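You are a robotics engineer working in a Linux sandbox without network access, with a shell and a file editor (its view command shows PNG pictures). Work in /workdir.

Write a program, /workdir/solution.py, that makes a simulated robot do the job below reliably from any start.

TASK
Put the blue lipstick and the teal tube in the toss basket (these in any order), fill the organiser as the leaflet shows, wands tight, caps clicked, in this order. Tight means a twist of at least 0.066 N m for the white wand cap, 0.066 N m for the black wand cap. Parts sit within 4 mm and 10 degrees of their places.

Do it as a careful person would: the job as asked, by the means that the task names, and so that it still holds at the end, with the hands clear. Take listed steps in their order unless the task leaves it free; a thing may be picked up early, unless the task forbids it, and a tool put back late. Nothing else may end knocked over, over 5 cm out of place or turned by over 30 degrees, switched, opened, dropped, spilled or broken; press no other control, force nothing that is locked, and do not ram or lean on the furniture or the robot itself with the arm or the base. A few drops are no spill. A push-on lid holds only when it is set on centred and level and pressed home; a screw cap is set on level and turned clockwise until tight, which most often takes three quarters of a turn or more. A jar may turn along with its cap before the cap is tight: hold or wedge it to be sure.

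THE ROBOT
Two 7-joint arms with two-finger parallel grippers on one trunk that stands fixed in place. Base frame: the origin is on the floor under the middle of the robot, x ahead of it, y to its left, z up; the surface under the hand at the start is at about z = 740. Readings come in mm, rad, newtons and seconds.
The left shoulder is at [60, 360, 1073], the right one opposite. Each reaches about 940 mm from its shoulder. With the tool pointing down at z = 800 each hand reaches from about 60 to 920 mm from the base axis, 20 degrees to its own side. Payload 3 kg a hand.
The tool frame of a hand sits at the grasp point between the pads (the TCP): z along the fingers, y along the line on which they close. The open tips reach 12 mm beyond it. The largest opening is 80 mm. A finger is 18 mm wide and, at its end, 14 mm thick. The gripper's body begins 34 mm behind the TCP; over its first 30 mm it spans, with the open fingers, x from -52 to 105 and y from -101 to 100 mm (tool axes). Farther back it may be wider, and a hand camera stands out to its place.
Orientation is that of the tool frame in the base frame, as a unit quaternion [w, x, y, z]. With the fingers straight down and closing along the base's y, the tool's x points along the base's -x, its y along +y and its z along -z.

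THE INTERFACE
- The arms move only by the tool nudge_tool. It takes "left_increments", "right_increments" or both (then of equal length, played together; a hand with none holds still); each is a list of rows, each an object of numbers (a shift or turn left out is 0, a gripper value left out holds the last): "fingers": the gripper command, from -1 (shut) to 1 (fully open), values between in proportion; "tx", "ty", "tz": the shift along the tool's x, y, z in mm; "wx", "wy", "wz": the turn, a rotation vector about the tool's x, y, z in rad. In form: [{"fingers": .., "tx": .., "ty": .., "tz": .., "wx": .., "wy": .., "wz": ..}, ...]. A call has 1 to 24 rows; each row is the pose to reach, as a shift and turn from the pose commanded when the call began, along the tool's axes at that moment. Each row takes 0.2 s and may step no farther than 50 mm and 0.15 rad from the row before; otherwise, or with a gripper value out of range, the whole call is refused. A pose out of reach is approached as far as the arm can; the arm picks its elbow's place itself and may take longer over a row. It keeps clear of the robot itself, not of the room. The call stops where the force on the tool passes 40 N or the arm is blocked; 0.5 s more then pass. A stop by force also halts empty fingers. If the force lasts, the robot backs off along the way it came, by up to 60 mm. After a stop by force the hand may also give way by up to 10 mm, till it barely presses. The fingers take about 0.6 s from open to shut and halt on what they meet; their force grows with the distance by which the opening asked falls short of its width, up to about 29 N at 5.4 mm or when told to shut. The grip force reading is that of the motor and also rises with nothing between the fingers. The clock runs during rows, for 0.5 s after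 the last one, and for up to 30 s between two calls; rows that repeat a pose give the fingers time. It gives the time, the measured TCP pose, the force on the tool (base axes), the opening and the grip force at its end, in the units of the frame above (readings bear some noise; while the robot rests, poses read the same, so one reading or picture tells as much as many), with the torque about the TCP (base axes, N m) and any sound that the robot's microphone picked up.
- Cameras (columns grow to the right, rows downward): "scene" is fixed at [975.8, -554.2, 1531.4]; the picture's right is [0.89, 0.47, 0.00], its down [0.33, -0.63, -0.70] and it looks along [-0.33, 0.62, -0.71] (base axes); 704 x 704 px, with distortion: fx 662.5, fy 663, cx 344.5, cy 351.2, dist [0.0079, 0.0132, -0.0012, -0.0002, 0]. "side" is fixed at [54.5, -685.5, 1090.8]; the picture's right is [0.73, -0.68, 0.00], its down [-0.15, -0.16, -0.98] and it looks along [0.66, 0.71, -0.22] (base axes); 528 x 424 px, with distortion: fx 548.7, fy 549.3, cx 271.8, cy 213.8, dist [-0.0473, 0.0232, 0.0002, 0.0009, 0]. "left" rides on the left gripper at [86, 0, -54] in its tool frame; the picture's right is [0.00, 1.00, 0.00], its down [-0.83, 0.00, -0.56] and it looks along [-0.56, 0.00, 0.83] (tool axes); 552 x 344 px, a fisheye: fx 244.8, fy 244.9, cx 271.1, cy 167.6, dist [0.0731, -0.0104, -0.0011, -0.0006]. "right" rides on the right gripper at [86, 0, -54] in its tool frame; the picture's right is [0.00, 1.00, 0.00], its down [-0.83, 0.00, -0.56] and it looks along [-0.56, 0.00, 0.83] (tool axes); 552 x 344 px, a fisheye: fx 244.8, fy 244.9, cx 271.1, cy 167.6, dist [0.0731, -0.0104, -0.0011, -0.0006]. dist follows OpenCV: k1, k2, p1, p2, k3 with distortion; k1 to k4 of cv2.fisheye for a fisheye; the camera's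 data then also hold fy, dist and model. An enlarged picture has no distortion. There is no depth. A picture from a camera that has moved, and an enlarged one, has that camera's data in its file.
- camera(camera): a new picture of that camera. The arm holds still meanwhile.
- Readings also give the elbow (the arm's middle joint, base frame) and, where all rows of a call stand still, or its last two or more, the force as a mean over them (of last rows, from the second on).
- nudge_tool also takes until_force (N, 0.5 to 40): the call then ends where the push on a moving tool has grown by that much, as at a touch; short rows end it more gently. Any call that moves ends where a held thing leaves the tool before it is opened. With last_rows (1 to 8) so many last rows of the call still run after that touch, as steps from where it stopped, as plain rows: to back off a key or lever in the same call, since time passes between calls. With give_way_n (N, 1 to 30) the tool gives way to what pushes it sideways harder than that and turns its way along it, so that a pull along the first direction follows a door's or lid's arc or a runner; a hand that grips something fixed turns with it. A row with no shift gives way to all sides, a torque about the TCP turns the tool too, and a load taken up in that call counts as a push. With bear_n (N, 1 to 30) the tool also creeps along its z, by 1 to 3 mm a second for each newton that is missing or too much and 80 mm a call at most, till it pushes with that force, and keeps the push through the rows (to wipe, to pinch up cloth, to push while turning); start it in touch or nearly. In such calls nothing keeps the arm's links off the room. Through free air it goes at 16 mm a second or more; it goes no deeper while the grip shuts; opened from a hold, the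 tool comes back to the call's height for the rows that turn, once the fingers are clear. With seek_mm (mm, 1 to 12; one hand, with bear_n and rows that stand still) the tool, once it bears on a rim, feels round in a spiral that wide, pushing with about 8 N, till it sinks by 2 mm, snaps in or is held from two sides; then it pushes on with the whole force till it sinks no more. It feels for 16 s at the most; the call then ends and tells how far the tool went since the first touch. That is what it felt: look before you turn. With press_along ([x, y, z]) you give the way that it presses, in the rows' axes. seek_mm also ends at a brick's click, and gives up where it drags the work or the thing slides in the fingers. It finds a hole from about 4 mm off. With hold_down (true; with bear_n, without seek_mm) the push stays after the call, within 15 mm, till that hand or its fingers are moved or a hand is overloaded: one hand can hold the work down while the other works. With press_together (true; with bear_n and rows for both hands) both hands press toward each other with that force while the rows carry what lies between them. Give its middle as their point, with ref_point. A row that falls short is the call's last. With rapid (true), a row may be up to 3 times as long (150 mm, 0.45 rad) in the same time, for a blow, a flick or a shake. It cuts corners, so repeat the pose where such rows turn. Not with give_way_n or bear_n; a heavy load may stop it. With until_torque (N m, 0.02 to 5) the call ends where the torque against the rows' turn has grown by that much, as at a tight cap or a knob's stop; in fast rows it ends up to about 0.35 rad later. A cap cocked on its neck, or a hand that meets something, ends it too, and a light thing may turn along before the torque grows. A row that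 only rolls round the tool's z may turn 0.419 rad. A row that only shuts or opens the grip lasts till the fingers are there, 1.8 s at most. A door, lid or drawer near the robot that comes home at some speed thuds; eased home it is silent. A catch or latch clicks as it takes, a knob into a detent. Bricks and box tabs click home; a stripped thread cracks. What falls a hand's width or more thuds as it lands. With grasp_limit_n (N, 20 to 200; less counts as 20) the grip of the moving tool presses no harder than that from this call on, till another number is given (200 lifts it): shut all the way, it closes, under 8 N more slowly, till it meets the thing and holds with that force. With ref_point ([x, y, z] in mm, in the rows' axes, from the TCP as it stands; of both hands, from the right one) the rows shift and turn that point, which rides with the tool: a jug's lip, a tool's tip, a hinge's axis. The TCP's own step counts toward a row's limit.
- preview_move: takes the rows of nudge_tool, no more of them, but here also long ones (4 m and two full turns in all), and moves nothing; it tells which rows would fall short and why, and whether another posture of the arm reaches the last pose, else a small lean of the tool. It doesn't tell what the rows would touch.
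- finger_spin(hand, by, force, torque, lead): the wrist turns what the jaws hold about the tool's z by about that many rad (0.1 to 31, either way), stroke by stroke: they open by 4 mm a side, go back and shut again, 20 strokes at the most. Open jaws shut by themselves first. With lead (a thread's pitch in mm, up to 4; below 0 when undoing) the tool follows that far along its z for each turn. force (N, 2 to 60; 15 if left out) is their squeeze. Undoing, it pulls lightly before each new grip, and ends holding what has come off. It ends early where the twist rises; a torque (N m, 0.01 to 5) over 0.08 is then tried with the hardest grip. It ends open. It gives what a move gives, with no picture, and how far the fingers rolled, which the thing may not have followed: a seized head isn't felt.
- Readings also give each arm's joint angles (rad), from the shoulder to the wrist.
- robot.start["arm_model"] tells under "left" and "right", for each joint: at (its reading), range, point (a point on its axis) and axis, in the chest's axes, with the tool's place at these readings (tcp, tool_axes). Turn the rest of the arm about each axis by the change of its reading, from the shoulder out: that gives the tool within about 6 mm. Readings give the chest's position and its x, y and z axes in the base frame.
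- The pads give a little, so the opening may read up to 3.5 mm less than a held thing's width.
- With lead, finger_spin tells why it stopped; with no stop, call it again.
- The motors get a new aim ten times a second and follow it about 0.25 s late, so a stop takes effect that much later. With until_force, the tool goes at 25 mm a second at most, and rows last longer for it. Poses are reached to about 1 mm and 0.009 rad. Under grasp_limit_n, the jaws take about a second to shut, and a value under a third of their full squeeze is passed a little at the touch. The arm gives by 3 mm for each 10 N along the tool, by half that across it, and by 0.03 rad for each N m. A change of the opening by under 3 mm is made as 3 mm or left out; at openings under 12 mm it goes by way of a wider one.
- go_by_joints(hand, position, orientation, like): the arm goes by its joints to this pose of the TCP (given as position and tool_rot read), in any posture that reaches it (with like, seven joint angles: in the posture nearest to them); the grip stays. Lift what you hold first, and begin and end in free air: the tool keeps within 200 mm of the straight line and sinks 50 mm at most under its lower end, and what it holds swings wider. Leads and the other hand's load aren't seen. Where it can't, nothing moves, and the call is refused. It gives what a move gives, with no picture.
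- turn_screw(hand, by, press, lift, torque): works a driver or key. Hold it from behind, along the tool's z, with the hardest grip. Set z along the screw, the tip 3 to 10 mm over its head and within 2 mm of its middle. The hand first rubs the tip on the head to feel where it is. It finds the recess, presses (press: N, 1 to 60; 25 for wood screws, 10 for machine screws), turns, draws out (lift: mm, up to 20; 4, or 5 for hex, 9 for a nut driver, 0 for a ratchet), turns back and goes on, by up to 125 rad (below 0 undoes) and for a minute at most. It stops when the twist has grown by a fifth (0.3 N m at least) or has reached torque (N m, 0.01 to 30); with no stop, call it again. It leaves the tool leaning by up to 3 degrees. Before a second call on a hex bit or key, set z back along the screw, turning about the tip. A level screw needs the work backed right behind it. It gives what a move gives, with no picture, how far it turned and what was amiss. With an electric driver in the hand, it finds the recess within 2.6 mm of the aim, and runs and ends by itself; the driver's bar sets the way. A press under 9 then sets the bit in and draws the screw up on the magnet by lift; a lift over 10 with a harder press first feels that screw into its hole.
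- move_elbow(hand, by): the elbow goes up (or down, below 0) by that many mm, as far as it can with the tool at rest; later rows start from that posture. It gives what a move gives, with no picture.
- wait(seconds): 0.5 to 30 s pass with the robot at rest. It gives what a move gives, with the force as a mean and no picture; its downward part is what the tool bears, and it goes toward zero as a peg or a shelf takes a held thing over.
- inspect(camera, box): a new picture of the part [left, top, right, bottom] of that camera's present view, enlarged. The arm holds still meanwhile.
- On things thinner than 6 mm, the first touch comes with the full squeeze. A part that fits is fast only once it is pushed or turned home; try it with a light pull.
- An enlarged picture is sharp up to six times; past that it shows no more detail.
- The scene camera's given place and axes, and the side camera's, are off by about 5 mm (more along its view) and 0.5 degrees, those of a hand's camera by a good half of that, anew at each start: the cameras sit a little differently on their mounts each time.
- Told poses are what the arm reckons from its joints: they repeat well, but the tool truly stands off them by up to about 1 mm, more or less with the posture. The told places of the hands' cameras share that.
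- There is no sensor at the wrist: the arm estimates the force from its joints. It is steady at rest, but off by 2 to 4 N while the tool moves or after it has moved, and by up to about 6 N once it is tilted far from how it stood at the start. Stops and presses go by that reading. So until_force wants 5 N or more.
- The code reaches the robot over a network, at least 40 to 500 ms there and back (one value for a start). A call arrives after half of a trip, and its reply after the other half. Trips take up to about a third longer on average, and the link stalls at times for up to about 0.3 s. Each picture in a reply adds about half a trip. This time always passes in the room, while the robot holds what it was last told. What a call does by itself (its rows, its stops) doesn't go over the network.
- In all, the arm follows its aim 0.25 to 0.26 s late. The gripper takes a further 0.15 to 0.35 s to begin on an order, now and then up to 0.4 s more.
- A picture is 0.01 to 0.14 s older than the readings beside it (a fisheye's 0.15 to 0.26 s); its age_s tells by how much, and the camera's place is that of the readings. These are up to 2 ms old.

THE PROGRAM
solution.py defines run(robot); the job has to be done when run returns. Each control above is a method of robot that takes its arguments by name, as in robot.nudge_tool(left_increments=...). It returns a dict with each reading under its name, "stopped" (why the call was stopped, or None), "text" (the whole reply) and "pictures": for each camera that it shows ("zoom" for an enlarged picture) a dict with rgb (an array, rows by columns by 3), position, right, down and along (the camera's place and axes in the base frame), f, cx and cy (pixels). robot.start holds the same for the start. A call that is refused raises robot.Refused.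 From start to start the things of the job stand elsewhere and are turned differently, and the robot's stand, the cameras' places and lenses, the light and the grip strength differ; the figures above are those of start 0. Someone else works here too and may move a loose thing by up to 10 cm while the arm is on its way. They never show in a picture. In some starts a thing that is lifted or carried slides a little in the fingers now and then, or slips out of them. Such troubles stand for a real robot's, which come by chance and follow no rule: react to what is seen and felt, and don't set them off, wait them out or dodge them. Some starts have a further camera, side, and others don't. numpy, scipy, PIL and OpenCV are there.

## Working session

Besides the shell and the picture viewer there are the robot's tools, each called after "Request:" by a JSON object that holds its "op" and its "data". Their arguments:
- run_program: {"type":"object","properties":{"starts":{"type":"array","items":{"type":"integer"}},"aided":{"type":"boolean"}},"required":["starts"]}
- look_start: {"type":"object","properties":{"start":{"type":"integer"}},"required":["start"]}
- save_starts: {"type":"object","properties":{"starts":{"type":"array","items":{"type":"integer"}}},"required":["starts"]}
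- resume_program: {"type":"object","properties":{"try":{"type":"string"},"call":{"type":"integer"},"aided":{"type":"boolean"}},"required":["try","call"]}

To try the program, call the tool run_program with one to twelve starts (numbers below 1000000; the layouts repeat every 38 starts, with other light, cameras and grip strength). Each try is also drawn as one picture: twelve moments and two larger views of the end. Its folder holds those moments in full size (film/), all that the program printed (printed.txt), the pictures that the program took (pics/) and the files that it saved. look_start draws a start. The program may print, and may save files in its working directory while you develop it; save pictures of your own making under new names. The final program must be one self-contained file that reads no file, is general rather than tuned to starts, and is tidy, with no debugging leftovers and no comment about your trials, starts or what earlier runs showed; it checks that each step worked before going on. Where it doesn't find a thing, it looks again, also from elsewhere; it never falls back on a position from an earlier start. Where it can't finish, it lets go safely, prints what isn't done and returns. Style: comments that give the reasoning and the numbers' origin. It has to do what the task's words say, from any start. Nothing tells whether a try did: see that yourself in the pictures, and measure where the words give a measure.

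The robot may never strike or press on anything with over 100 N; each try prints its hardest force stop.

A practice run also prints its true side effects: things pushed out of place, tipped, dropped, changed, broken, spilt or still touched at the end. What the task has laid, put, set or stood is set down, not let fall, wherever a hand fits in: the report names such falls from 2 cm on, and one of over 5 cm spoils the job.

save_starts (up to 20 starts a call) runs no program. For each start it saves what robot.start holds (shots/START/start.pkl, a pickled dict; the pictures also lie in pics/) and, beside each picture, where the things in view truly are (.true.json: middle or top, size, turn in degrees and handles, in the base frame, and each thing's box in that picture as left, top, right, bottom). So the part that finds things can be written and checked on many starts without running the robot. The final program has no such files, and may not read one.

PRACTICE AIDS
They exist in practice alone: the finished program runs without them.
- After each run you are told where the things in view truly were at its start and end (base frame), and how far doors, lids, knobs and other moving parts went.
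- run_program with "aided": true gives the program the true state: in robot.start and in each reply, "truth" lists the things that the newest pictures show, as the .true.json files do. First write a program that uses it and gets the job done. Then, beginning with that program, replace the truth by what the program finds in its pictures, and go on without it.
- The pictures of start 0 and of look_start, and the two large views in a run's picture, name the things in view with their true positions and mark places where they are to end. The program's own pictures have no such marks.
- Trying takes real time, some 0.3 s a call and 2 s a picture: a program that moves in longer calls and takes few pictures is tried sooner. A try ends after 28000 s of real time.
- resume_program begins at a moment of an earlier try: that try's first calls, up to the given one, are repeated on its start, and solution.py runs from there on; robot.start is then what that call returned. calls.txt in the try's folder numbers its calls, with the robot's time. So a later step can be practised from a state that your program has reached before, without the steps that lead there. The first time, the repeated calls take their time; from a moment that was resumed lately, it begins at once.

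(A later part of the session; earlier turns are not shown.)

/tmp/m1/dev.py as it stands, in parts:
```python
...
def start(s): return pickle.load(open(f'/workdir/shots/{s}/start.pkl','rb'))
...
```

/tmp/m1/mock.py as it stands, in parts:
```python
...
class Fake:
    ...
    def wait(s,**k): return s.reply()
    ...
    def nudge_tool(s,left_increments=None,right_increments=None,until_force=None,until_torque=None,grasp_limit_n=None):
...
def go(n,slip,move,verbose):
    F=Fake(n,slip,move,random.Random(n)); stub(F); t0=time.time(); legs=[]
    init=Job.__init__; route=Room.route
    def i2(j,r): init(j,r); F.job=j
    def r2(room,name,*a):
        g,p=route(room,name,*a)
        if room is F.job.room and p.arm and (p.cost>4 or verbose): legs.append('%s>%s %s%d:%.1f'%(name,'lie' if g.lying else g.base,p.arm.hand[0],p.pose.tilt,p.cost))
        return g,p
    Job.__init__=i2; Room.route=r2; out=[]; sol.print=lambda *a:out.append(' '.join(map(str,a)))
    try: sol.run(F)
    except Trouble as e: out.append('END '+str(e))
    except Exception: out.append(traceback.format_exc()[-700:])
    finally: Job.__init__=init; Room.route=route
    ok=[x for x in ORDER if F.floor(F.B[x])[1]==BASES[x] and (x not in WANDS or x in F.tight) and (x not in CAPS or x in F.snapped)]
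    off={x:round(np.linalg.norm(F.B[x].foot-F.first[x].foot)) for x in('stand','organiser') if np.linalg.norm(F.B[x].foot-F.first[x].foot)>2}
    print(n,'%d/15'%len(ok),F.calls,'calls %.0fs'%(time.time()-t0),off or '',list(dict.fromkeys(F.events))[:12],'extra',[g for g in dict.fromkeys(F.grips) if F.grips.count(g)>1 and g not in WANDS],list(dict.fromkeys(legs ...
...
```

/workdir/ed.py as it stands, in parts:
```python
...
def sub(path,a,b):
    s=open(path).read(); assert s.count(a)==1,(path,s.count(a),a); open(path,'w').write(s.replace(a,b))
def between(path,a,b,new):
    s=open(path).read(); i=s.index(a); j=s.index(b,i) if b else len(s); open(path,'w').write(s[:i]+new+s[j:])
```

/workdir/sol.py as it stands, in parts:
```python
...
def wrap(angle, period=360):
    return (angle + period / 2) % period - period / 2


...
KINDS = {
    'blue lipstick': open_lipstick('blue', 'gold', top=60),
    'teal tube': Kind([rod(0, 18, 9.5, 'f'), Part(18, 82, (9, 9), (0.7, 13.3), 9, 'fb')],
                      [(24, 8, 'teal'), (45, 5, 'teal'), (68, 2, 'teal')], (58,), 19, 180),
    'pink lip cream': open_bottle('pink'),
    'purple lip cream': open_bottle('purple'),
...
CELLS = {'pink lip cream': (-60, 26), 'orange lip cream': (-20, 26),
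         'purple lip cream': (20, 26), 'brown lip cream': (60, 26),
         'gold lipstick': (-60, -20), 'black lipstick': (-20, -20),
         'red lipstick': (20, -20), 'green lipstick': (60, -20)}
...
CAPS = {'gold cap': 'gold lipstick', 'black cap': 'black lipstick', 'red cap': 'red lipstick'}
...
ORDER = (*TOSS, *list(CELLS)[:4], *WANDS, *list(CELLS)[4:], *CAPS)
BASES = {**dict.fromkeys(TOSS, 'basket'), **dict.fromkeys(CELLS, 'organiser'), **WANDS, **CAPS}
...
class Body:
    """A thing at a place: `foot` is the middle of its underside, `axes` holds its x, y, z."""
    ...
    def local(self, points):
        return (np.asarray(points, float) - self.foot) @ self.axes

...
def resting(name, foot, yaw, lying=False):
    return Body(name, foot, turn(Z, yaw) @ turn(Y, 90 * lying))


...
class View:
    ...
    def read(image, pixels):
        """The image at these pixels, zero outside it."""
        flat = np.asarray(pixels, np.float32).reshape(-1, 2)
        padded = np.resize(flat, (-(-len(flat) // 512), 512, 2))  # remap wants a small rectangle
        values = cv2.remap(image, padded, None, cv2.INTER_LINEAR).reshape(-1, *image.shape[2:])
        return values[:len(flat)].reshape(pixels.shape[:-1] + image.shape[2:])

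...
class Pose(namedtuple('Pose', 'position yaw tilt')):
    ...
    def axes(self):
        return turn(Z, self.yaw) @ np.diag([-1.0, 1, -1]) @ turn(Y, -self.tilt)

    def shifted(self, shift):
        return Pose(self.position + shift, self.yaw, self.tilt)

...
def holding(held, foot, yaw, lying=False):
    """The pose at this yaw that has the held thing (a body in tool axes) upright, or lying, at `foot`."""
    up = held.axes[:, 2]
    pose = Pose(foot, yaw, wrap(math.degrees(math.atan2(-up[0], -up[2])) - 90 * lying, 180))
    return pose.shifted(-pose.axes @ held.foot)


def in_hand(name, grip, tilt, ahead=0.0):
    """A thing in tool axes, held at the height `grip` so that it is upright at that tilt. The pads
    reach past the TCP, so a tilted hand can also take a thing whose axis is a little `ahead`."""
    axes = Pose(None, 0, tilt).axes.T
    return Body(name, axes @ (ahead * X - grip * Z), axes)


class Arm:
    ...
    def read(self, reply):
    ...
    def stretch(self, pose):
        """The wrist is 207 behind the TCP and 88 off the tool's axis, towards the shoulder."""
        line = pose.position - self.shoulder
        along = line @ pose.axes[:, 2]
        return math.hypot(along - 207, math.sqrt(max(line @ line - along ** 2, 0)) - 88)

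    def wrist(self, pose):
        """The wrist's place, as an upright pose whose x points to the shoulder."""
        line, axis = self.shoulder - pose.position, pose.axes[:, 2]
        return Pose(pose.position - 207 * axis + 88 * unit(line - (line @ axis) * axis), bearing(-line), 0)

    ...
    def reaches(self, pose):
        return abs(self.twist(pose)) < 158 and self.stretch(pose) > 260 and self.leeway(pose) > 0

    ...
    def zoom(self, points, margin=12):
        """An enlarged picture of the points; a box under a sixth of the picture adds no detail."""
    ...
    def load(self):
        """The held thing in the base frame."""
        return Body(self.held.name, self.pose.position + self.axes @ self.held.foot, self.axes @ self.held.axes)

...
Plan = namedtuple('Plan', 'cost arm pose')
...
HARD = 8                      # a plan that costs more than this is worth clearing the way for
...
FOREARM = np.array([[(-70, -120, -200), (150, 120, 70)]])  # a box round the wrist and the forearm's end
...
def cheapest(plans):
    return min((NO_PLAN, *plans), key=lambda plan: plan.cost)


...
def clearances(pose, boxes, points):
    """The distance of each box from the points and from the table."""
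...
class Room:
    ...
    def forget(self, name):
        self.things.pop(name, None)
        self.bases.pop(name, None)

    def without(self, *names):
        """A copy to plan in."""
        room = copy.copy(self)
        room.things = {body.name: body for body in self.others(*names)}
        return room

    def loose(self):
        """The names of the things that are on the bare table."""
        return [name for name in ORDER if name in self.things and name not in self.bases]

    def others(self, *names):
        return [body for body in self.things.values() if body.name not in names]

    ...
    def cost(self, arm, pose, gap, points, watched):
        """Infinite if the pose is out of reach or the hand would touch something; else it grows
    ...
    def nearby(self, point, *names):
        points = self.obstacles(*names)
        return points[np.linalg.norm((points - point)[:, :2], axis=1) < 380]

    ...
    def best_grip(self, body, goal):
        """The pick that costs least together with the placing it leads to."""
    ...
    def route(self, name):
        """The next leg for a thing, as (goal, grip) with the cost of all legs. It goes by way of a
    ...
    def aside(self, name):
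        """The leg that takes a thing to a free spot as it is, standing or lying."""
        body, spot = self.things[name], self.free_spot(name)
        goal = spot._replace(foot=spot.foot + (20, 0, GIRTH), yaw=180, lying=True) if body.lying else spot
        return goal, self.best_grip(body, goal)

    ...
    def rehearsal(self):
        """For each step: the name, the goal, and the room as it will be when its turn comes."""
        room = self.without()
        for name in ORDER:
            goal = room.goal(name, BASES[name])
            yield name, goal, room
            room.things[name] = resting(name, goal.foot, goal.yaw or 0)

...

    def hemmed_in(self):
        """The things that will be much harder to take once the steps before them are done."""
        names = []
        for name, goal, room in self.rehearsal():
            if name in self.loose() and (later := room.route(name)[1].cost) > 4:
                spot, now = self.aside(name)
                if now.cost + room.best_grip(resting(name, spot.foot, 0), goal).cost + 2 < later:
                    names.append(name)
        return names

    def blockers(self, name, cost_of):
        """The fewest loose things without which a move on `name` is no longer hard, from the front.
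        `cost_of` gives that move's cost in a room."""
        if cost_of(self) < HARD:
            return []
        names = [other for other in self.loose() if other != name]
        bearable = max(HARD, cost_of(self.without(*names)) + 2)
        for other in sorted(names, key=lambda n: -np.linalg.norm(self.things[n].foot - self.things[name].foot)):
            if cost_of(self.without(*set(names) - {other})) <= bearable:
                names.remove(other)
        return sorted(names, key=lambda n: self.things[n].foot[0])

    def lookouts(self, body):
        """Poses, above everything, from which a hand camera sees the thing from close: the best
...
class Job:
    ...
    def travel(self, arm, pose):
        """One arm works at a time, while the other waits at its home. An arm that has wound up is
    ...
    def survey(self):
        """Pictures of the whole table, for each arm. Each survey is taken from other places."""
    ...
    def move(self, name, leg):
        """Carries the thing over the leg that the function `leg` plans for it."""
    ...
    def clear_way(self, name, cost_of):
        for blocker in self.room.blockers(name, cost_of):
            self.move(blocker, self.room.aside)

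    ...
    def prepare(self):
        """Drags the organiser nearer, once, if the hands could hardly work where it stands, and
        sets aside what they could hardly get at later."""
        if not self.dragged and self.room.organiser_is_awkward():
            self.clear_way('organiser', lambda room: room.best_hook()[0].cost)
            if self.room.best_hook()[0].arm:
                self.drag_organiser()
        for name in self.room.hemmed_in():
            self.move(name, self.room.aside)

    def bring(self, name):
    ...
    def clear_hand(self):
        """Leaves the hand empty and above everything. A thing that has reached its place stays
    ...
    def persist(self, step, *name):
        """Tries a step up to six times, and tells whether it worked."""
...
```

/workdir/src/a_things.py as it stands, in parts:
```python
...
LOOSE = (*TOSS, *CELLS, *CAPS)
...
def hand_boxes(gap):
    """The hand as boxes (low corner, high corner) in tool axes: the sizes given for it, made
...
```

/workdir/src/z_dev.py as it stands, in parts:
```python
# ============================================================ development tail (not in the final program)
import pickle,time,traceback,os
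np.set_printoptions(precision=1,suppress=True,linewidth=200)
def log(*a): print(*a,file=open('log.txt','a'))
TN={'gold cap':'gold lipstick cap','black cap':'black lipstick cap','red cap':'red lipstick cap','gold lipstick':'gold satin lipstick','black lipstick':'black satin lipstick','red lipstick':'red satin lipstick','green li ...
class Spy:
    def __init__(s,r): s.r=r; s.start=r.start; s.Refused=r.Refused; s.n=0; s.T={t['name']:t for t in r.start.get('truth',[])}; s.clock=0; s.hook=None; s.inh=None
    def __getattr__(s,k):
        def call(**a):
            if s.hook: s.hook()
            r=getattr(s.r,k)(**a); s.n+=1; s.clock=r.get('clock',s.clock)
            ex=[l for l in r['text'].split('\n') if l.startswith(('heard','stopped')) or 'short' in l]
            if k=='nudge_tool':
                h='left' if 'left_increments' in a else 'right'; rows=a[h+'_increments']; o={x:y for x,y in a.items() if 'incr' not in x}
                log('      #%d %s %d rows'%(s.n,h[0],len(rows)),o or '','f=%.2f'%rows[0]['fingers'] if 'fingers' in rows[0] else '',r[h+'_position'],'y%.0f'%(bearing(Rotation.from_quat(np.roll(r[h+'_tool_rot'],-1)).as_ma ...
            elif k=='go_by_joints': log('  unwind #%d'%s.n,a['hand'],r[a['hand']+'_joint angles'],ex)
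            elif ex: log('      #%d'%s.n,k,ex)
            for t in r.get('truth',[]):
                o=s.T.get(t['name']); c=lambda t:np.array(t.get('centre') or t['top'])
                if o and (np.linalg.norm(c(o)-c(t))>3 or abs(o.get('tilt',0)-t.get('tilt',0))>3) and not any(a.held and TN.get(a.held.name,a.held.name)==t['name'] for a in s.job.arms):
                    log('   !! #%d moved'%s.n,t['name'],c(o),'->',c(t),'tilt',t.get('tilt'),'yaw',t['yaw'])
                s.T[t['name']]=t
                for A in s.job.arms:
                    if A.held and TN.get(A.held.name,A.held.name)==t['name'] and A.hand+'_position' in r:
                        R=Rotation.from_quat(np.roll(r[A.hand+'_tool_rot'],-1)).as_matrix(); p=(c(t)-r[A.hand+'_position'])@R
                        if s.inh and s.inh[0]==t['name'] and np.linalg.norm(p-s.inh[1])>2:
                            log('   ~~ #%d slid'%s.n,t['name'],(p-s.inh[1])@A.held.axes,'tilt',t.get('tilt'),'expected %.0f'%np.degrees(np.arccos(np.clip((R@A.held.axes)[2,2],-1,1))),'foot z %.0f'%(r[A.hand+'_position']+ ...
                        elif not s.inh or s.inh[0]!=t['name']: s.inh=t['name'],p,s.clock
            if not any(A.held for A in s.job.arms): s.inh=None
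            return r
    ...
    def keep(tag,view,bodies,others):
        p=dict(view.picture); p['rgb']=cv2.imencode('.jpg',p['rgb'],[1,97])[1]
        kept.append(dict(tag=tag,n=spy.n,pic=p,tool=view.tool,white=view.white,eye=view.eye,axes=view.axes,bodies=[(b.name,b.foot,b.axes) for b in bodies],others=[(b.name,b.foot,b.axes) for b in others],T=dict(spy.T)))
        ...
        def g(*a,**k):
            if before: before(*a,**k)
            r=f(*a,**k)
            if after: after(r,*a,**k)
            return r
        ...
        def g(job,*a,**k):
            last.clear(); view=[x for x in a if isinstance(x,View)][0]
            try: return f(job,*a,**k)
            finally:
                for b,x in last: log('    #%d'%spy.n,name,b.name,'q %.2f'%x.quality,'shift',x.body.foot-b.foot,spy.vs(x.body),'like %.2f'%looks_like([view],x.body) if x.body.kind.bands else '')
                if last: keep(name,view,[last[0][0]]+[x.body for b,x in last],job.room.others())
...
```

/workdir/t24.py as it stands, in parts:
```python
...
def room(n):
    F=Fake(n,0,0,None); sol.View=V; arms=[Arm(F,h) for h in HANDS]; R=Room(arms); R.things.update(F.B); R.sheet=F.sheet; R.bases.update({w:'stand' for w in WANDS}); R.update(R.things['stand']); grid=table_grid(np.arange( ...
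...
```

View /workdir/v/a.png

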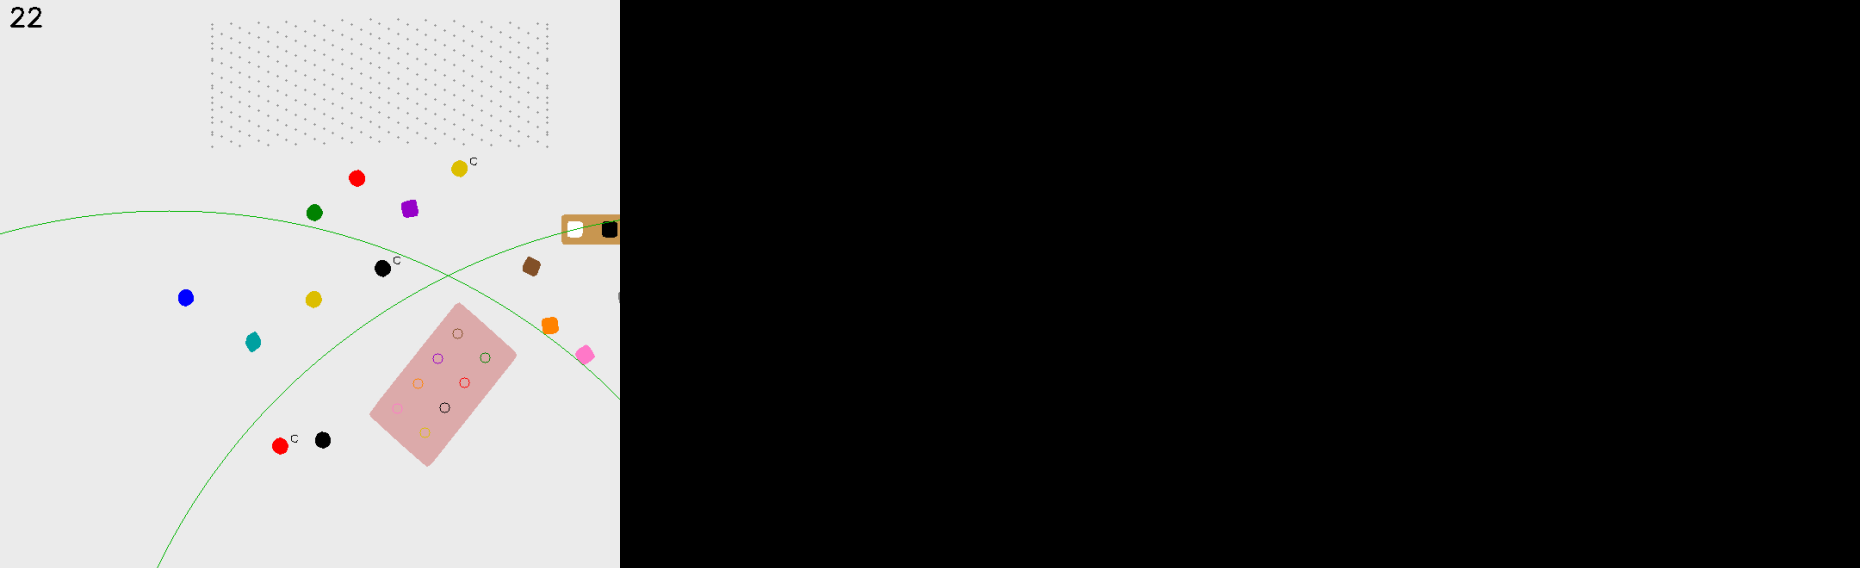

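```bash
cd /workdir && export OMP_NUM_THREADS=1 && cat > t35.py <<'E'
from t24 import *
F,R=room(22)
name='gold cap'
for label,r in (('start',R),('bare',R.without(*[n for n in LOOSE if n!=name])),('late',[ (r.without()) for n,g,r in R.rehearsal() if n==name][0])):
  b=r.things[name]; pts=r.nearby(b.foot,name); res=[]
  for arm in r.arms:
    for tilt in range(-48,52,2):
      for grip in (39,43,48):
        for ahead in (0,7):
          h=in_hand(name,grip,tilt,ahead*tilt/45)
          for yaw in range(-270,270,9):
            p=holding(h,b.foot,yaw)
            if arm.reaches(p):
                c=clearances(p,hand_boxes(30),pts)
                if c.min()>0: res.append((round(min(c[6:].min(),c[:6].min()+2),1),round(clearances(arm.wrist(p),FOREARM,pts)[0]),arm.hand,grip,tilt,ahead,yaw,round(arm.stretch(p)),round(arm.stretch(p.shifted(110*Z))),arm.wrist(p).position.round(),round(r.cost(arm,p,30,pts,b.middle),1)))
  res.sort(key=lambda r:(r[-1],-r[1])); print(label,len(res))
  for x in res[:6]: print('  ',x)
E
python t35.py
```

```text
start 26
   (np.float64(4.6), -11, 'right', 48, -38, 7, 198, 715, 696, array([698., -89., 897.]), inf)
   (np.float64(10.7), -11, 'right', 48, -38, 7, 207, 715, 696, array([701., -97., 897.]), inf)
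   (np.float64(4.6), -11, 'right', 48, 38, 7, 18, 715, 696, array([698., -89., 897.]), inf)
   (np.float64(3.5), -11, 'right', 48, 38, 7, 27, 715, 696, array([701., -97., 897.]), inf)
   (np.float64(3.7), -12, 'right', 48, -42, 7, 225, 715, 696, array([ 708., -114.,  896.]), inf)
   (np.float64(8.6), -13, 'right', 48, -40, 7, 216, 714, 695, array([ 703., -105.,  895.]), inf)
bare 144
   (np.float64(24.5), 2, 'right', 48, -48, 7, 189, 708, 684, array([683., -92., 870.]), np.float64(2.0))
   (np.float64(30.0), 8, 'right', 48, -48, 7, 180, 711, 689, array([684., -78., 881.]), np.float64(2.1))
   (np.float64(24.5), 7, 'right', 48, -46, 7, 189, 709, 687, array([685., -89., 876.]), np.float64(2.1))
   (np.float64(30.0), 8, 'right', 43, -48, 7, 180, 712, 689, array([684., -78., 876.]), np.float64(2.2))
   (np.float64(30.0), 6, 'right', 48, -46, 7, 180, 712, 691, array([686., -76., 886.]), np.float64(2.2))
   (np.float64(24.5), 4, 'right', 48, -44, 7, 189, 710, 689, array([687., -86., 882.]), np.float64(2.2))
late 156
   (np.float64(0.7), -15, 'right', 48, 48, 7, 54, 716, 696, array([ 713., -127.,  892.]), inf)
   (np.float64(30.0), -21, 'right', 48, -38, 7, 198, 715, 696, array([698., -89., 897.]), inf)
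   (np.float64(30.0), -21, 'right', 48, -38, 7, 207, 715, 696, array([701., -97., 897.]), inf)
   (np.float64(19.8), -21, 'right', 48, 38, 7, 18, 715, 696, array([698., -89., 897.]), inf)
   (np.float64(19.8), -21, 'right', 48, 38, 7, 27, 715, 696, array([701., -97., 897.]), inf)
   (np.float64(15.0), -22, 'right', 48, -42, 7, 225, 715, 696, array([ 708., -114.,  896.]), inf)
```

```bash
cd /workdir && export OMP_NUM_THREADS=1 && cat > p2.py <<'E'
from ed import *
between(E,'    def hemmed_in(self):','    def blockers(','''    def hemmed_in(self):
        """The things that will be much harder to take once the steps before them are done. Where
        it is hard, other loose things would be cleared away, now as well as later."""
        names = []
        for name, goal, room in self.rehearsal():
            if name in self.loose() and (later := room.route(name)[1].cost) > 4:
                spare = [other for other in self.loose() if other != name and later > HARD]
                if spare:
                    later = room.without(*set(spare) & set(ORDER[ORDER.index(name):])).route(name)[1].cost
                spot, now = self.without(*spare).aside(name)
                if now.cost + room.best_grip(resting(name, spot.foot, 0), goal).cost + 2 < later:
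                    names.append(name)
        return names

''')
sub(F,'''        for name in self.room.hemmed_in():
''','''        for name in self.room.hemmed_in():
            self.clear_way(name, lambda room: room.aside(name)[1].cost)
''')
# dev: drops
sub(ZD,'''            r=getattr(s.r,k)(**a); s.n+=1;''','''            r=None
            if k=='nudge_tool' and s.drop:
                key=[x for x in a if 'incr' in x][0]; rows=a[key]; arm=s.job.arms[key[0]=='r']
                if arm.held and 'fingers' not in rows[0] and not s.job.seat and arm.load().foot[2]>765:
                    at=[i for i in range(len(rows)) if s.rnd.random()<s.drop(arm.held.name)][:1]
                    if at:
                        i=at[0]; rows=[dict(x) for x in (rows+rows[-1:]*3)[:min(24,i+4)]]; rows[max(0,i-1)]['fingers']=(arm.gap+6)/40-1
                        s.r.nudge_tool(**{key:rows}); r=s.r.nudge_tool(**{key:[{'fingers':-1},{},{}]}); r['stopped']='the held thing left the tool'; s.drops.append(arm.held.name)
                        log('  DROP #%d'%s.n,arm.held.name,'row',i,'of',len(a[key]),'from foot',arm.load().foot,'to hand',r[arm.hand+'_position'])
            r=r or getattr(s.r,k)(**a); s.n+=1;''')
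sub(ZD,"s.hook=None; s.inh=None","s.hook=None; s.inh=None; s.drop=None; s.drops=[]; s.rnd=random.Random(int(r.start['left_position'][0]*1000+r.start['pictures']['left']['rgb'].sum()))")
sub(ZD,"import pickle,time,traceback,os","import pickle,time,traceback,os,random\nEXTRA=[]")
sub(ZD,"    t0=time.time()\n","    t0=time.time()\n    for f in EXTRA: f(spy,keep)\n")
E
python p2.py; cat > src/z_drop.txt <<'E'
def _collect(spy,keep):
    state={'force':False}
    spy.drop=lambda name:0.06 if state['force'] else 0.016
    def gather(job,name):
        room=job.room; spy.wait(seconds=3)
        views=sum(job.survey(),[])
        t=spy.T[TN.get(name,name)]; c=np.array(t['centre']); log('  FELL',name,t,'organiser-local',room.things['organiser'].local(c))
        room.forget(name)
        if c[2]<730 or not 300<c[0]<1000: return
        fake=Body(name,c-KINDS[name].parts[-1].z1/2*Z); box=c+np.array(list(itertools.product((-50,50),(-50,50),(-15,25))))
        for _,arm,pose in itertools.islice(room.lookouts(fake),4):
            job.travel(arm,pose); keep('close '+name,arm.zoom(box,10),[],room.others())
        if name in CAPS or 'green' in name:
            pts=room.nearby(c,name); P=[Plan(room.cost(arm,p,80,pts,c),arm,p) for arm in room.arms for yaw in range(-180,181,30) for p in [Pose(c,yaw,30)] for p in [p.shifted(p.axes[:,2]*70/p.axes[2,2])]]
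            for _ in range(5):
                b=cheapest(P)
                if not b.arm: break
                P=[p for p in P if abs(wrap(p.pose.yaw-b.pose.yaw))>50]
                job.travel(b.arm,b.pose); keep('low '+name,b.arm.zoom(c+(box-c)*.7,10),[],room.others())
        room.things[name]=Body(name,(*c[:2],c[2]-KINDS[name].parts[-1].z1+12)); room.bases[name]='floor'
    def work(job):
        job.persist(job.prepare); room=job.room
        for name in ORDER:
            base=BASES[name]; state['force']=False; n=len(spy.drops)
            try:
                if room.bases.get(name)=='floor': continue
                if base in CELLS and room.bases.get(base)!='organiser':
                    state['force']=True; g=room.goal(base,'organiser'); old=room.things.get(base); room.things[base]=resting(base,g.foot,g.yaw or 0); job.doubted.add(name)
                    try: job.move(name,room.route)
                    finally:
                        if old: room.things[base]=old
                else:
                    job.clear_way(name,lambda r:r.route(name)[1].cost)
                    for _ in range(3):
                        if room.bases.get(name)!=base: job.move(name,room.route)
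            except (*job.failures,KeyError) as e:
                log('  SKIP',name,e)
                with contextlib.suppress(*job.failures):
                    spy.drop,d=None,spy.drop
                    try: job.clear_hand()
                    finally: spy.drop=d
                    if len(spy.drops)>n: gather(job,spy.drops[-1])
    prep=Job.prepare
    def prepare(job):
        spy.drop,d=None,spy.drop
        try: prep(job)
        finally: spy.drop=d
    Job.work=work; Job.prepare=prepare
EXTRA.append(_collect)
E
cat > build.py <<'E'
import glob,sys
src=''.join(open(f).read() for f in sorted(glob.glob('/workdir/src/[a-y]_*.py')))
open('/workdir/sol.py','w').write(src)
if len(sys.argv)>1:
    open('/workdir/solution.py','w').write(src+''.join(open('/workdir/src/'+f).read() for f in sys.argv[1:] if f!='final'))
E
python build.py z_dev.py z_drop.txt; python -c "import solution"; (nice python mock.py 22 > o1.txt 2>&1 &)
```

```text
(no output)
```

Request:
{"op": "run_program", "data": {"starts": [20,21,24,25,26,27,30,31], "aided": true}}

```text
start 20: the program ran to its end; ended at 1083 s after 553 calls; force stops 0; side effects: none; picture: runs/024_start20/film.png
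truly, at the start (base frame, mm): blue lipstick middle [648.0, 75.0, 770.0], turned -117.0 degrees; toss basket top [532.0, -69.0, 742.0], turned 47.0 degrees; teal tube middle [679.0, 298.0, 781.0], turned -44.0 degrees; marble organiser middle [764.0, 121.0, 755.0], turned 80.0 degrees; gold satin lipstick middle [559.0, 137.0, 774.0], turned -138.0 degrees; black satin lipstick middle [447.0, 176.0, 774.0], turned 43.0 degrees; red satin lipstick middle [542.0, 351.0, 774.0], turned -22.0 degrees; green satin lipstick middle [613.0, 273.0, 778.0], turned 179.0 degrees; pink lip cream middle [779.0, -236.0, 773.0], turned 161.0 degrees; orange lip cream middle [694.0, -32.0, 789.0], turned -81.0 degrees; purple lip cream middle [566.0, 63.0, 773.0], turned -73.0 degrees; brown lip cream middle [614.0, -174.0, 789.0], turned -76.0 degrees; gold lipstick cap middle [667.0, 168.0, 762.0], turned -175.0 degrees; black lipstick cap middle [841.0, 283.0, 762.0], turned 78.0 degrees; red lipstick cap middle [640.0, -47.0, 762.0], turned 120.0 degrees; white wand cap middle [790.0, -125.0, 795.0], turned -82.0 degrees
truly, at the end (base frame, mm): blue lipstick middle [516.0, -87.0, 772.0], turned -162.0 degrees; toss basket top [532.0, -69.0, 742.0], turned 47.0 degrees; teal tube middle [548.0, -52.0, 783.0], turned -88.0 degrees; marble organiser middle [764.0, 121.0, 755.0], turned 80.0 degrees; gold satin lipstick middle [559.0, 137.0, 774.0], turned -138.0 degrees; black satin lipstick middle [447.0, 176.0, 774.0], turned 43.0 degrees; red satin lipstick middle [542.0, 351.0, 774.0], turned -22.0 degrees; green satin lipstick middle [613.0, 273.0, 778.0], turned 179.0 degrees; pink lip cream middle [729.0, 66.0, 783.0], turned 170.0 degrees; orange lip cream middle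 [734.0, 106.0, 799.0], turned -100.0 degrees; purple lip cream middle [741.0, 144.0, 783.0], turned -100.0 degrees; brown lip cream middle [749.0, 183.0, 799.0], turned -100.0 degrees; gold lipstick cap middle [667.0, 169.0, 762.0], turned -177.0 degrees; black lipstick cap middle [841.0, 283.0, 762.0], turned 78.0 degrees; red lipstick cap middle [640.0, -47.0, 762.0], turned 120.0 degrees; white wand cap middle [729.0, 66.0, 808.0], turned -10.0 degrees
Not done: blue lipstick, teal tube, pink lip cream, orange lip cream, purple lip cream, brown lip cream, white wand cap, black wand cap, gold lipstick, black lipstick, red lipstick, green lipstick, gold cap, black cap, red cap.
EXC KeyError('black wand cap')
done 0/15 calls 548 real 965 cpu 51

start 21: the program ran to its end; ended at 705 s after 405 calls; force stops 0; side effects: none; picture: runs/024_start21/film.png
truly, at the start (base frame, mm): blue lipstick middle [700.0, 274.0, 770.0], turned -25.0 degrees; toss basket top [537.0, -177.0, 742.0], turned -49.0 degrees; teal tube middle [731.0, 413.0, 781.0], turned -101.0 degrees; marble organiser middle [646.0, 109.0, 755.0], turned -90.0 degrees; gold satin lipstick middle [509.0, 272.0, 774.0], turned 115.0 degrees; black satin lipstick middle [791.0, 172.0, 774.0], turned -96.0 degrees; red satin lipstick middle [655.0, 391.0, 774.0], turned -102.0 degrees; green satin lipstick middle [688.0, 339.0, 778.0], turned -72.0 degrees; pink lip cream middle [541.0, 168.0, 773.0], turned -22.0 degrees; orange lip cream middle [503.0, 47.0, 789.0], turned -91.0 degrees; purple lip cream middle [778.0, -44.0, 773.0], turned 59.0 degrees; brown lip cream middle [606.0, -15.0, 789.0], turned -98.0 degrees; gold lipstick cap middle [497.0, 447.0, 762.0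], turned -22.0 degrees; black lipstick cap middle [558.0, 86.0, 762.0], turned -100.0 degrees; red lipstick cap middle [654.0, 270.0, 762.0], turned 117.0 degrees; white wand cap middle [746.0, 72.0, 795.0], turned -76.0 degrees
truly, at the end (base frame, mm): blue lipstick middle [554.0, -195.0, 772.0], turned -69.0 degrees; toss basket top [537.0, -177.0, 742.0], turned -49.0 degrees; teal tube middle [522.0, -159.0, 783.0], turned -99.0 degrees; marble organiser middle [646.0, 109.0, 755.0], turned -90.0 degrees; gold satin lipstick middle [509.0, 272.0, 774.0], turned 115.0 degrees; black satin lipstick middle [791.0, 172.0, 774.0], turned -96.0 degrees; red satin lipstick middle [655.0, 391.0, 774.0], turned -102.0 degrees; green satin lipstick middle [688.0, 339.0, 778.0], turned -72.0 degrees; pink lip cream middle [673.0, 170.0, 783.0], turned 0.0 degrees; orange lip cream middle [673.0, 128.0, 799.0], turned -90.0 degrees; purple lip cream middle [673.0, 89.0, 783.0], turned -180.0 degrees; brown lip cream middle [671.0, 50.0, 799.0], turned -90.0 degrees; gold lipstick cap middle [497.0, 447.0, 762.0], turned -22.0 degrees; black lipstick cap middle [558.0, 86.0, 762.0], turned -100.0 degrees; red lipstick cap middle [654.0, 270.0, 762.0], turned 117.0 degrees; white wand cap middle [673.0, 170.0, 808.0], turned -90.0 degrees
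Not done: blue lipstick, teal tube, pink lip cream, orange lip cream, purple lip cream, brown lip cream, white wand cap, black wand cap, gold lipstick, black lipstick, red lipstick, green lipstick, gold cap, black cap, red cap.
EXC KeyError('black wand cap')
done 0/15 calls 403 real 747 cpu 66

start 24: the program ran to its end; ended at 1512 s after 818 calls; force stops 0; side effects: none; picture: runs/024_start24/film.png
truly, at the start (base frame, mm): blue lipstick middle [694.0, 103.0, 770.0], turned -2.0 degrees; toss basket top [659.0, -176.0, 742.0], turned 98.0 degrees; teal tube middle [809.0, 239.0, 781.0], turned -61.0 degrees; marble organiser middle [662.0, -30.0, 755.0], turned -174.0 degrees; gold satin lipstick middle [563.0, 255.0, 774.0], turned 164.0 degrees; black satin lipstick middle [843.0, -40.0, 774.0], turned -172.0 degrees; red satin lipstick middle [815.0, 85.0, 774.0], turned 128.0 degrees; green satin lipstick middle [866.0, 111.0, 778.0], turned 42.0 degrees; pink lip cream middle [560.0, -163.0, 773.0], turned -154.0 degrees; orange lip cream middle [737.0, -126.0, 789.0], turned -72.0 degrees; purple lip cream middle [665.0, 149.0, 773.0], turned -151.0 degrees; brown lip cream middle [835.0, -87.0, 789.0], turned -88.0 degrees; gold lipstick cap middle [563.0, 141.0, 762.0], turned 122.0 degrees; black lipstick cap middle [639.0, 376.0, 762.0], turned -29.0 degrees; red lipstick cap middle [694.0, 255.0, 762.0], turned 84.0 degrees; white wand cap middle [813.0, -179.0, 795.0], turned -95.0 degrees
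truly, at the end (base frame, mm): blue lipstick middle [663.0, -200.0, 772.0], turned 22.0 degrees; toss basket top [659.0, -176.0, 742.0], turned 98.0 degrees; teal tube middle [655.0, -152.0, 783.0], turned -34.0 degrees; marble organiser middle [662.0, -30.0, 755.0], turned -174.0 degrees; gold satin lipstick middle [720.0, -4.0, 784.0], turned 130.0 degrees; black satin lipstick middle [681.0, -9.0, 784.0], turned 78.0 degrees; red satin lipstick middle [640.0, -14.0, 784.0], turned 73.0 degrees; green satin lipstick middle [600.0, -17.0, 788.0], turned 16.0 degrees; pink lip cream middle [724.0, -50.0, 783.0], turned -84.0 degrees; orange lip cream middle [684.0, -54.0, 799.0], turned 7.0 degrees; purple lip cream middle [644.0, -59.0, 783.0], turned -84.0 degrees; brown lip cream middle [605.0, -62.0, 799.0], turned 6.0 degrees; gold lipstick cap middle [720.0, -4.0, 805.0], turned 101.0 degrees; black lipstick cap middle [678.0, 44.0, 750.0], turned 4.0 degrees; red lipstick cap middle [640.0, -14.0, 805.0], turned 4.0 degrees; white wand cap middle [724.0, -50.0, 808.0], turned -84.0 degrees
Not done: blue lipstick, teal tube, pink lip cream, orange lip cream, purple lip cream, brown lip cream, white wand cap, black wand cap, gold lipstick, black lipstick, red lipstick, green lipstick, gold cap, black cap, red cap.
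done 0/15 calls 813 real 1527 cpu 91

start 25: the program ran to its end; ended at 951 s after 525 calls; force stops 0; side effects: none; picture: runs/024_start25/film.png
truly, at the start (base frame, mm): blue lipstick middle [538.0, 93.0, 770.0], turned -180.0 degrees; toss basket top [658.0, -265.0, 742.0], turned -90.0 degrees; teal tube middle [716.0, 361.0, 781.0], turned -56.0 degrees; marble organiser middle [661.0, 18.0, 755.0], turned -2.0 degrees; gold satin lipstick middle [633.0, 287.0, 774.0], turned 151.0 degrees; black satin lipstick middle [774.0, 300.0, 774.0], turned -128.0 degrees; red satin lipstick middle [545.0, 273.0, 774.0], turned -108.0 degrees; green satin lipstick middle [501.0, 370.0, 778.0], turned -44.0 degrees; pink lip cream middle [568.0, -114.0, 773.0], turned 171.0 degrees; orange lip cream middle [623.0, -97.0, 789.0], turned -68.0 degrees; purple lip cream middle [615.0, 140.0, 773.0], turned -7.0 degrees; brown lip cream middle [676.0, -82.0, 789.0], turned -56.0 degrees; gold lipstick cap middle [764.0, 171.0, 762.0], turned -141.0 degrees; black lipstick cap middle [809.0, -36.0, 762.0], turned -170.0 degrees; red lipstick cap middle [706.0, 166.0, 762.0], turned 177.0 degrees; white wand cap middle [799.0, -133.0, 795.0], turned -97.0 degrees
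truly, at the end (base frame, mm): blue lipstick middle [659.0, -289.0, 772.0], turned 139.0 degrees; toss basket top [658.0, -265.0, 742.0], turned -90.0 degrees; teal tube middle [659.0, -243.0, 783.0], turned -46.0 degrees; marble organiser middle [661.0, 18.0, 755.0], turned -2.0 degrees; gold satin lipstick middle [633.0, 287.0, 774.0], turned 151.0 degrees; black satin lipstick middle [774.0, 300.0, 774.0], turned -128.0 degrees; red satin lipstick middle [545.0, 273.0, 774.0], turned -108.0 degrees; green satin lipstick middle [501.0, 370.0, 778.0], turned -44.0 degrees; pink lip cream middle [601.0, 46.0, 783.0], turned 88.0 degrees; orange lip cream middle [641.0, 45.0, 799.0], turned -2.0 degrees; purple lip cream middle [681.0, 43.0, 783.0], turned 88.0 degrees; brown lip cream middle [723.0, 42.0, 799.0], turned -2.0 degrees; gold lipstick cap middle [764.0, 171.0, 762.0], turned -141.0 degrees; black lipstick cap middle [809.0, -36.0, 762.0], turned -170.0 degrees; red lipstick cap middle [706.0, 166.0, 762.0], turned 177.0 degrees; white wand cap middle [601.0, 46.0, 808.0], turned -94.0 degrees
Not done: blue lipstick, teal tube, pink lip cream, orange lip cream, purple lip cream, brown lip cream, white wand cap, black wand cap, gold lipstick, black lipstick, red lipstick, green lipstick, gold cap, black cap, red cap.
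EXC KeyError('black wand cap')
done 0/15 calls 521 real 891 cpu 52

start 26: the program ran to its end; ended at 1468 s after 780 calls; force stops 0; side effects: none; picture: runs/024_start26/film.png
truly, at the start (base frame, mm): blue lipstick middle [725.0, 216.0, 770.0], turned 120.0 degrees; toss basket top [525.0, -229.0, 742.0], turned -170.0 degrees; teal tube middle [760.0, 283.0, 781.0], turned -67.0 degrees; marble organiser middle [506.0, 2.0, 755.0], turned -127.0 degrees; gold satin lipstick middle [426.0, 371.0, 774.0], turned 110.0 degrees; black satin lipstick middle [538.0, 364.0, 774.0], turned -180.0 degrees; red satin lipstick middle [574.0, 236.0, 774.0], turned -122.0 degrees; green satin lipstick middle [617.0, 135.0, 778.0], turned -59.0 degrees; pink lip cream middle [660.0, 143.0, 773.0], turned 179.0 degrees; orange lip cream middle [633.0, 0.0, 789.0], turned -74.0 degrees; purple lip cream middle [765.0, 69.0, 773.0], turned 0.0 degrees; brown lip cream middle [632.0, -143.0, 789.0], turned -74.0 degrees; gold lipstick cap middle [667.0, 50.0, 762.0], turned -158.0 degrees; black lipstick cap middle [675.0, -19.0, 762.0], turned -4.0 degrees; red lipstick cap middle [527.0, 211.0, 762.0], turned 154.0 degrees; white wand cap middle [700.0, -96.0, 795.0], turned -96.0 degrees
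truly, at the end (base frame, mm): blue lipstick middle [500.0, -233.0, 772.0], turned 76.0 degrees; toss basket top [525.0, -229.0, 742.0], turned -170.0 degrees; teal tube middle [547.0, -224.0, 783.0], turned -86.0 degrees; marble organiser middle [506.0, 3.0, 755.0], turned -127.0 degrees; gold satin lipstick middle [371.0, 118.0, 774.0], turned 84.0 degrees; black satin lipstick middle [503.0, 31.0, 784.0], turned -162.0 degrees; red satin lipstick middle [479.0, -1.0, 784.0], turned 168.0 degrees; green satin lipstick middle [455.0, -33.0, 788.0], turned -6.0 degrees; pink lip cream middle [562.0, 34.0, 783.0], turned -37.0 degrees; orange lip cream middle [539.0, 3.0, 799.0], turned -127.0 degrees; purple lip cream middle [515.0, -30.0, 783.0], turned 53.0 degrees; brown lip cream middle [492.0, -61.0, 799.0], turned -37.0 degrees; gold lipstick cap middle [527.0, 62.0, 772.0], turned -76.0 degrees; black lipstick cap middle [675.0, -19.0, 762.0], turned -4.0 degrees; red lipstick cap middle [527.0, 211.0, 762.0], turned 154.0 degrees; white wand cap middle [562.0, 34.0, 808.0], turned -128.0 degrees
Not done: blue lipstick, teal tube, pink lip cream, orange lip cream, purple lip cream, brown lip cream, white wand cap, black wand cap, gold lipstick, black lipstick, red lipstick, green lipstick, gold cap, black cap, red cap.
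done 0/15 calls 776 real 1506 cpu 77

start 27: the program ran to its end; ended at 1741 s after 970 calls; force stops 0; side effects: none; picture: runs/024_start27/film.png
truly, at the start (base frame, mm): blue lipstick middle [570.0, 231.0, 770.0], turned -90.0 degrees; toss basket top [608.0, -265.0, 742.0], turned -90.0 degrees; teal tube middle [613.0, 387.0, 781.0], turned -68.0 degrees; marble organiser middle [598.0, 49.0, 755.0], turned -86.0 degrees; gold satin lipstick middle [672.0, 229.0, 774.0], turned -15.0 degrees; black satin lipstick middle [684.0, 155.0, 774.0], turned 126.0 degrees; red satin lipstick middle [473.0, 307.0, 774.0], turned 171.0 degrees; green satin lipstick middle [763.0, -2.0, 778.0], turned -45.0 degrees; pink lip cream middle [785.0, -195.0, 773.0], turned 32.0 degrees; orange lip cream middle [563.0, -111.0, 789.0], turned -108.0 degrees; purple lip cream middle [694.0, 74.0, 773.0], turned 148.0 degrees; brown lip cream middle [511.0, -82.0, 789.0], turned -99.0 degrees; gold lipstick cap middle [544.0, 270.0, 762.0], turned 102.0 degrees; black lipstick cap middle [428.0, 417.0, 762.0], turned 51.0 degrees; red lipstick cap middle [464.0, 219.0, 762.0], turned -175.0 degrees; white wand cap middle [732.0, -64.0, 795.0], turned -71.0 degrees
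truly, at the end (base frame, mm): blue lipstick middle [608.0, -288.0, 772.0], turned -117.0 degrees; toss basket top [608.0, -265.0, 742.0], turned -90.0 degrees; teal tube middle [607.0, -241.0, 783.0], turned 164.0 degrees; marble organiser middle [598.0, 49.0, 755.0], turned -86.0 degrees; gold satin lipstick middle [574.0, 108.0, 784.0], turned 39.0 degrees; black satin lipstick middle [577.0, 68.0, 784.0], turned -42.0 degrees; red satin lipstick middle [580.0, 28.0, 784.0], turned 107.0 degrees; green satin lipstick middle [583.0, -33.0, 808.0], turned 22.0 degrees; pink lip cream middle [621.0, 109.0, 783.0], turned 4.0 degrees; orange lip cream middle [623.0, 70.0, 799.0], turned -176.0 degrees; purple lip cream middle [625.0, 31.0, 783.0], turned 94.0 degrees; brown lip cream middle [576.0, -92.0, 749.0], turned 15.0 degrees; gold lipstick cap middle [574.0, 108.0, 805.0], turned -29.0 degrees; black lipstick cap middle [577.0, 68.0, 805.0], turned -78.0 degrees; red lipstick cap middle [580.0, 28.0, 805.0], turned 113.0 degrees; white wand cap middle [621.0, 109.0, 808.0], turned -86.0 degrees
Not done: blue lipstick, teal tube, pink lip cream, orange lip cream, purple lip cream, brown lip cream, white wand cap, black wand cap, gold lipstick, black lipstick, red lipstick, green lipstick, gold cap, black cap, red cap.
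done 0/15 calls 963 real 1649 cpu 81

start 30: the program ran to its end; ended at 869 s after 411 calls; force stops 0; side effects: none; picture: runs/024_start30/film.png
truly, at the start (base frame, mm): blue lipstick middle [602.0, 356.0, 770.0], turned 138.0 degrees; toss basket top [697.0, -172.0, 742.0], turned -4.0 degrees; teal tube middle [758.0, 434.0, 781.0], turned -81.0 degrees; marble organiser middle [625.0, 119.0, 755.0], turned -179.0 degrees; gold satin lipstick middle [551.0, 10.0, 774.0], turned -93.0 degrees; black satin lipstick middle [764.0, -5.0, 774.0], turned 18.0 degrees; red satin lipstick middle [647.0, 366.0, 774.0], turned 130.0 degrees; green satin lipstick middle [478.0, 166.0, 778.0], turned 51.0 degrees; pink lip cream middle [444.0, -61.0, 773.0], turned -174.0 degrees; orange lip cream middle [583.0, -51.0, 789.0], turned -83.0 degrees; purple lip cream middle [627.0, 16.0, 773.0], turned 86.0 degrees; brown lip cream middle [633.0, -99.0, 789.0], turned -91.0 degrees; gold lipstick cap middle [686.0, 221.0, 762.0], turned -46.0 degrees; black lipstick cap middle [606.0, 480.0, 762.0], turned 53.0 degrees; red lipstick cap middle [736.0, 253.0, 762.0], turned -123.0 degrees; white wand cap middle [691.0, -14.0, 795.0], turned -72.0 degrees
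truly, at the end (base frame, mm): blue lipstick middle [676.0, -171.0, 772.0], turned 128.0 degrees; toss basket top [697.0, -172.0, 742.0], turned -4.0 degrees; teal tube middle [721.0, -172.0, 783.0], turned 141.0 degrees; marble organiser middle [625.0, 119.0, 755.0], turned -179.0 degrees; gold satin lipstick middle [551.0, 10.0, 774.0], turned -93.0 degrees; black satin lipstick middle [764.0, -5.0, 774.0], turned 18.0 degrees; red satin lipstick middle [647.0, 366.0, 774.0], turned 130.0 degrees; green satin lipstick middle [478.0, 166.0, 778.0], turned 51.0 degrees; pink lip cream middle [686.0, 93.0, 783.0], turned -179.0 degrees; orange lip cream middle [646.0, 93.0, 799.0], turned -89.0 degrees; purple lip cream middle [605.0, 93.0, 783.0], turned 92.0 degrees; brown lip cream middle [565.0, 94.0, 799.0], turned -89.0 degrees; gold lipstick cap middle [686.0, 221.0, 762.0], turned -46.0 degrees; black lipstick cap middle [606.0, 480.0, 762.0], turned 53.0 degrees; red lipstick cap middle [736.0, 253.0, 762.0], turned -123.0 degrees; white wand cap middle [686.0, 93.0, 808.0], turned 0.0 degrees
Not done: blue lipstick, teal tube, pink lip cream, orange lip cream, purple lip cream, brown lip cream, white wand cap, black wand cap, gold lipstick, black lipstick, red lipstick, green lipstick, gold cap, black cap, red cap.
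EXC KeyError('black wand cap')
done 0/15 calls 409 real 808 cpu 58

start 31: the program ran to its end; ended at 830 s after 463 calls; force stops 0; side effects: none; picture: runs/024_start31/film.png
truly, at the start (base frame, mm): blue lipstick middle [760.0, 415.0, 770.0], turned 127.0 degrees; toss basket top [507.0, -142.0, 742.0], turned -149.0 degrees; teal tube middle [684.0, 331.0, 781.0], turned -55.0 degrees; marble organiser middle [549.0, 189.0, 755.0], turned -72.0 degrees; gold satin lipstick middle [573.0, 348.0, 774.0], turned -99.0 degrees; black satin lipstick middle [465.0, 400.0, 774.0], turned 45.0 degrees; red satin lipstick middle [702.0, 1.0, 774.0], turned -40.0 degrees; green satin lipstick middle [668.0, 151.0, 778.0], turned -30.0 degrees; pink lip cream middle [751.0, 48.0, 773.0], turned 58.0 degrees; orange lip cream middle [512.0, 42.0, 789.0], turned -54.0 degrees; purple lip cream middle [503.0, -41.0, 773.0], turned 14.0 degrees; brown lip cream middle [656.0, 6.0, 789.0], turned -87.0 degrees; gold lipstick cap middle [770.0, 156.0, 762.0], turned -131.0 degrees; black lipstick cap middle [770.0, 204.0, 762.0], turned 164.0 degrees; red lipstick cap middle [677.0, 286.0, 762.0], turned -14.0 degrees; white wand cap middle [713.0, -82.0, 795.0], turned -85.0 degrees
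truly, at the end (base frame, mm): blue lipstick middle [486.0, -155.0, 772.0], turned 33.0 degrees; toss basket top [507.0, -142.0, 742.0], turned -149.0 degrees; teal tube middle [528.0, -129.0, 783.0], turned -103.0 degrees; marble organiser middle [549.0, 189.0, 755.0], turned -72.0 degrees; gold satin lipstick middle [573.0, 348.0, 774.0], turned -99.0 degrees; black satin lipstick middle [465.0, 400.0, 774.0], turned 45.0 degrees; red satin lipstick middle [702.0, 1.0, 774.0], turned -40.0 degrees; green satin lipstick middle [668.0, 151.0, 778.0], turned -30.0 degrees; pink lip cream middle [555.0, 254.0, 783.0], turned 19.0 degrees; orange lip cream middle [568.0, 216.0, 799.0], turned -73.0 degrees; purple lip cream middle [580.0, 179.0, 783.0], turned 18.0 degrees; brown lip cream middle [592.0, 141.0, 799.0], turned -71.0 degrees; gold lipstick cap middle [770.0, 156.0, 762.0], turned -131.0 degrees; black lipstick cap middle [770.0, 204.0, 762.0], turned 164.0 degrees; red lipstick cap middle [677.0, 286.0, 762.0], turned -14.0 degrees; white wand cap middle [555.0, 254.0, 808.0], turned -71.0 degrees
Not done: blue lipstick, teal tube, pink lip cream, orange lip cream, purple lip cream, brown lip cream, white wand cap, black wand cap, gold lipstick, black lipstick, red lipstick, green lipstick, gold cap, black cap, red cap.
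EXC KeyError('black wand cap')
done 0/15 calls 460 real 808 cpu 52
```

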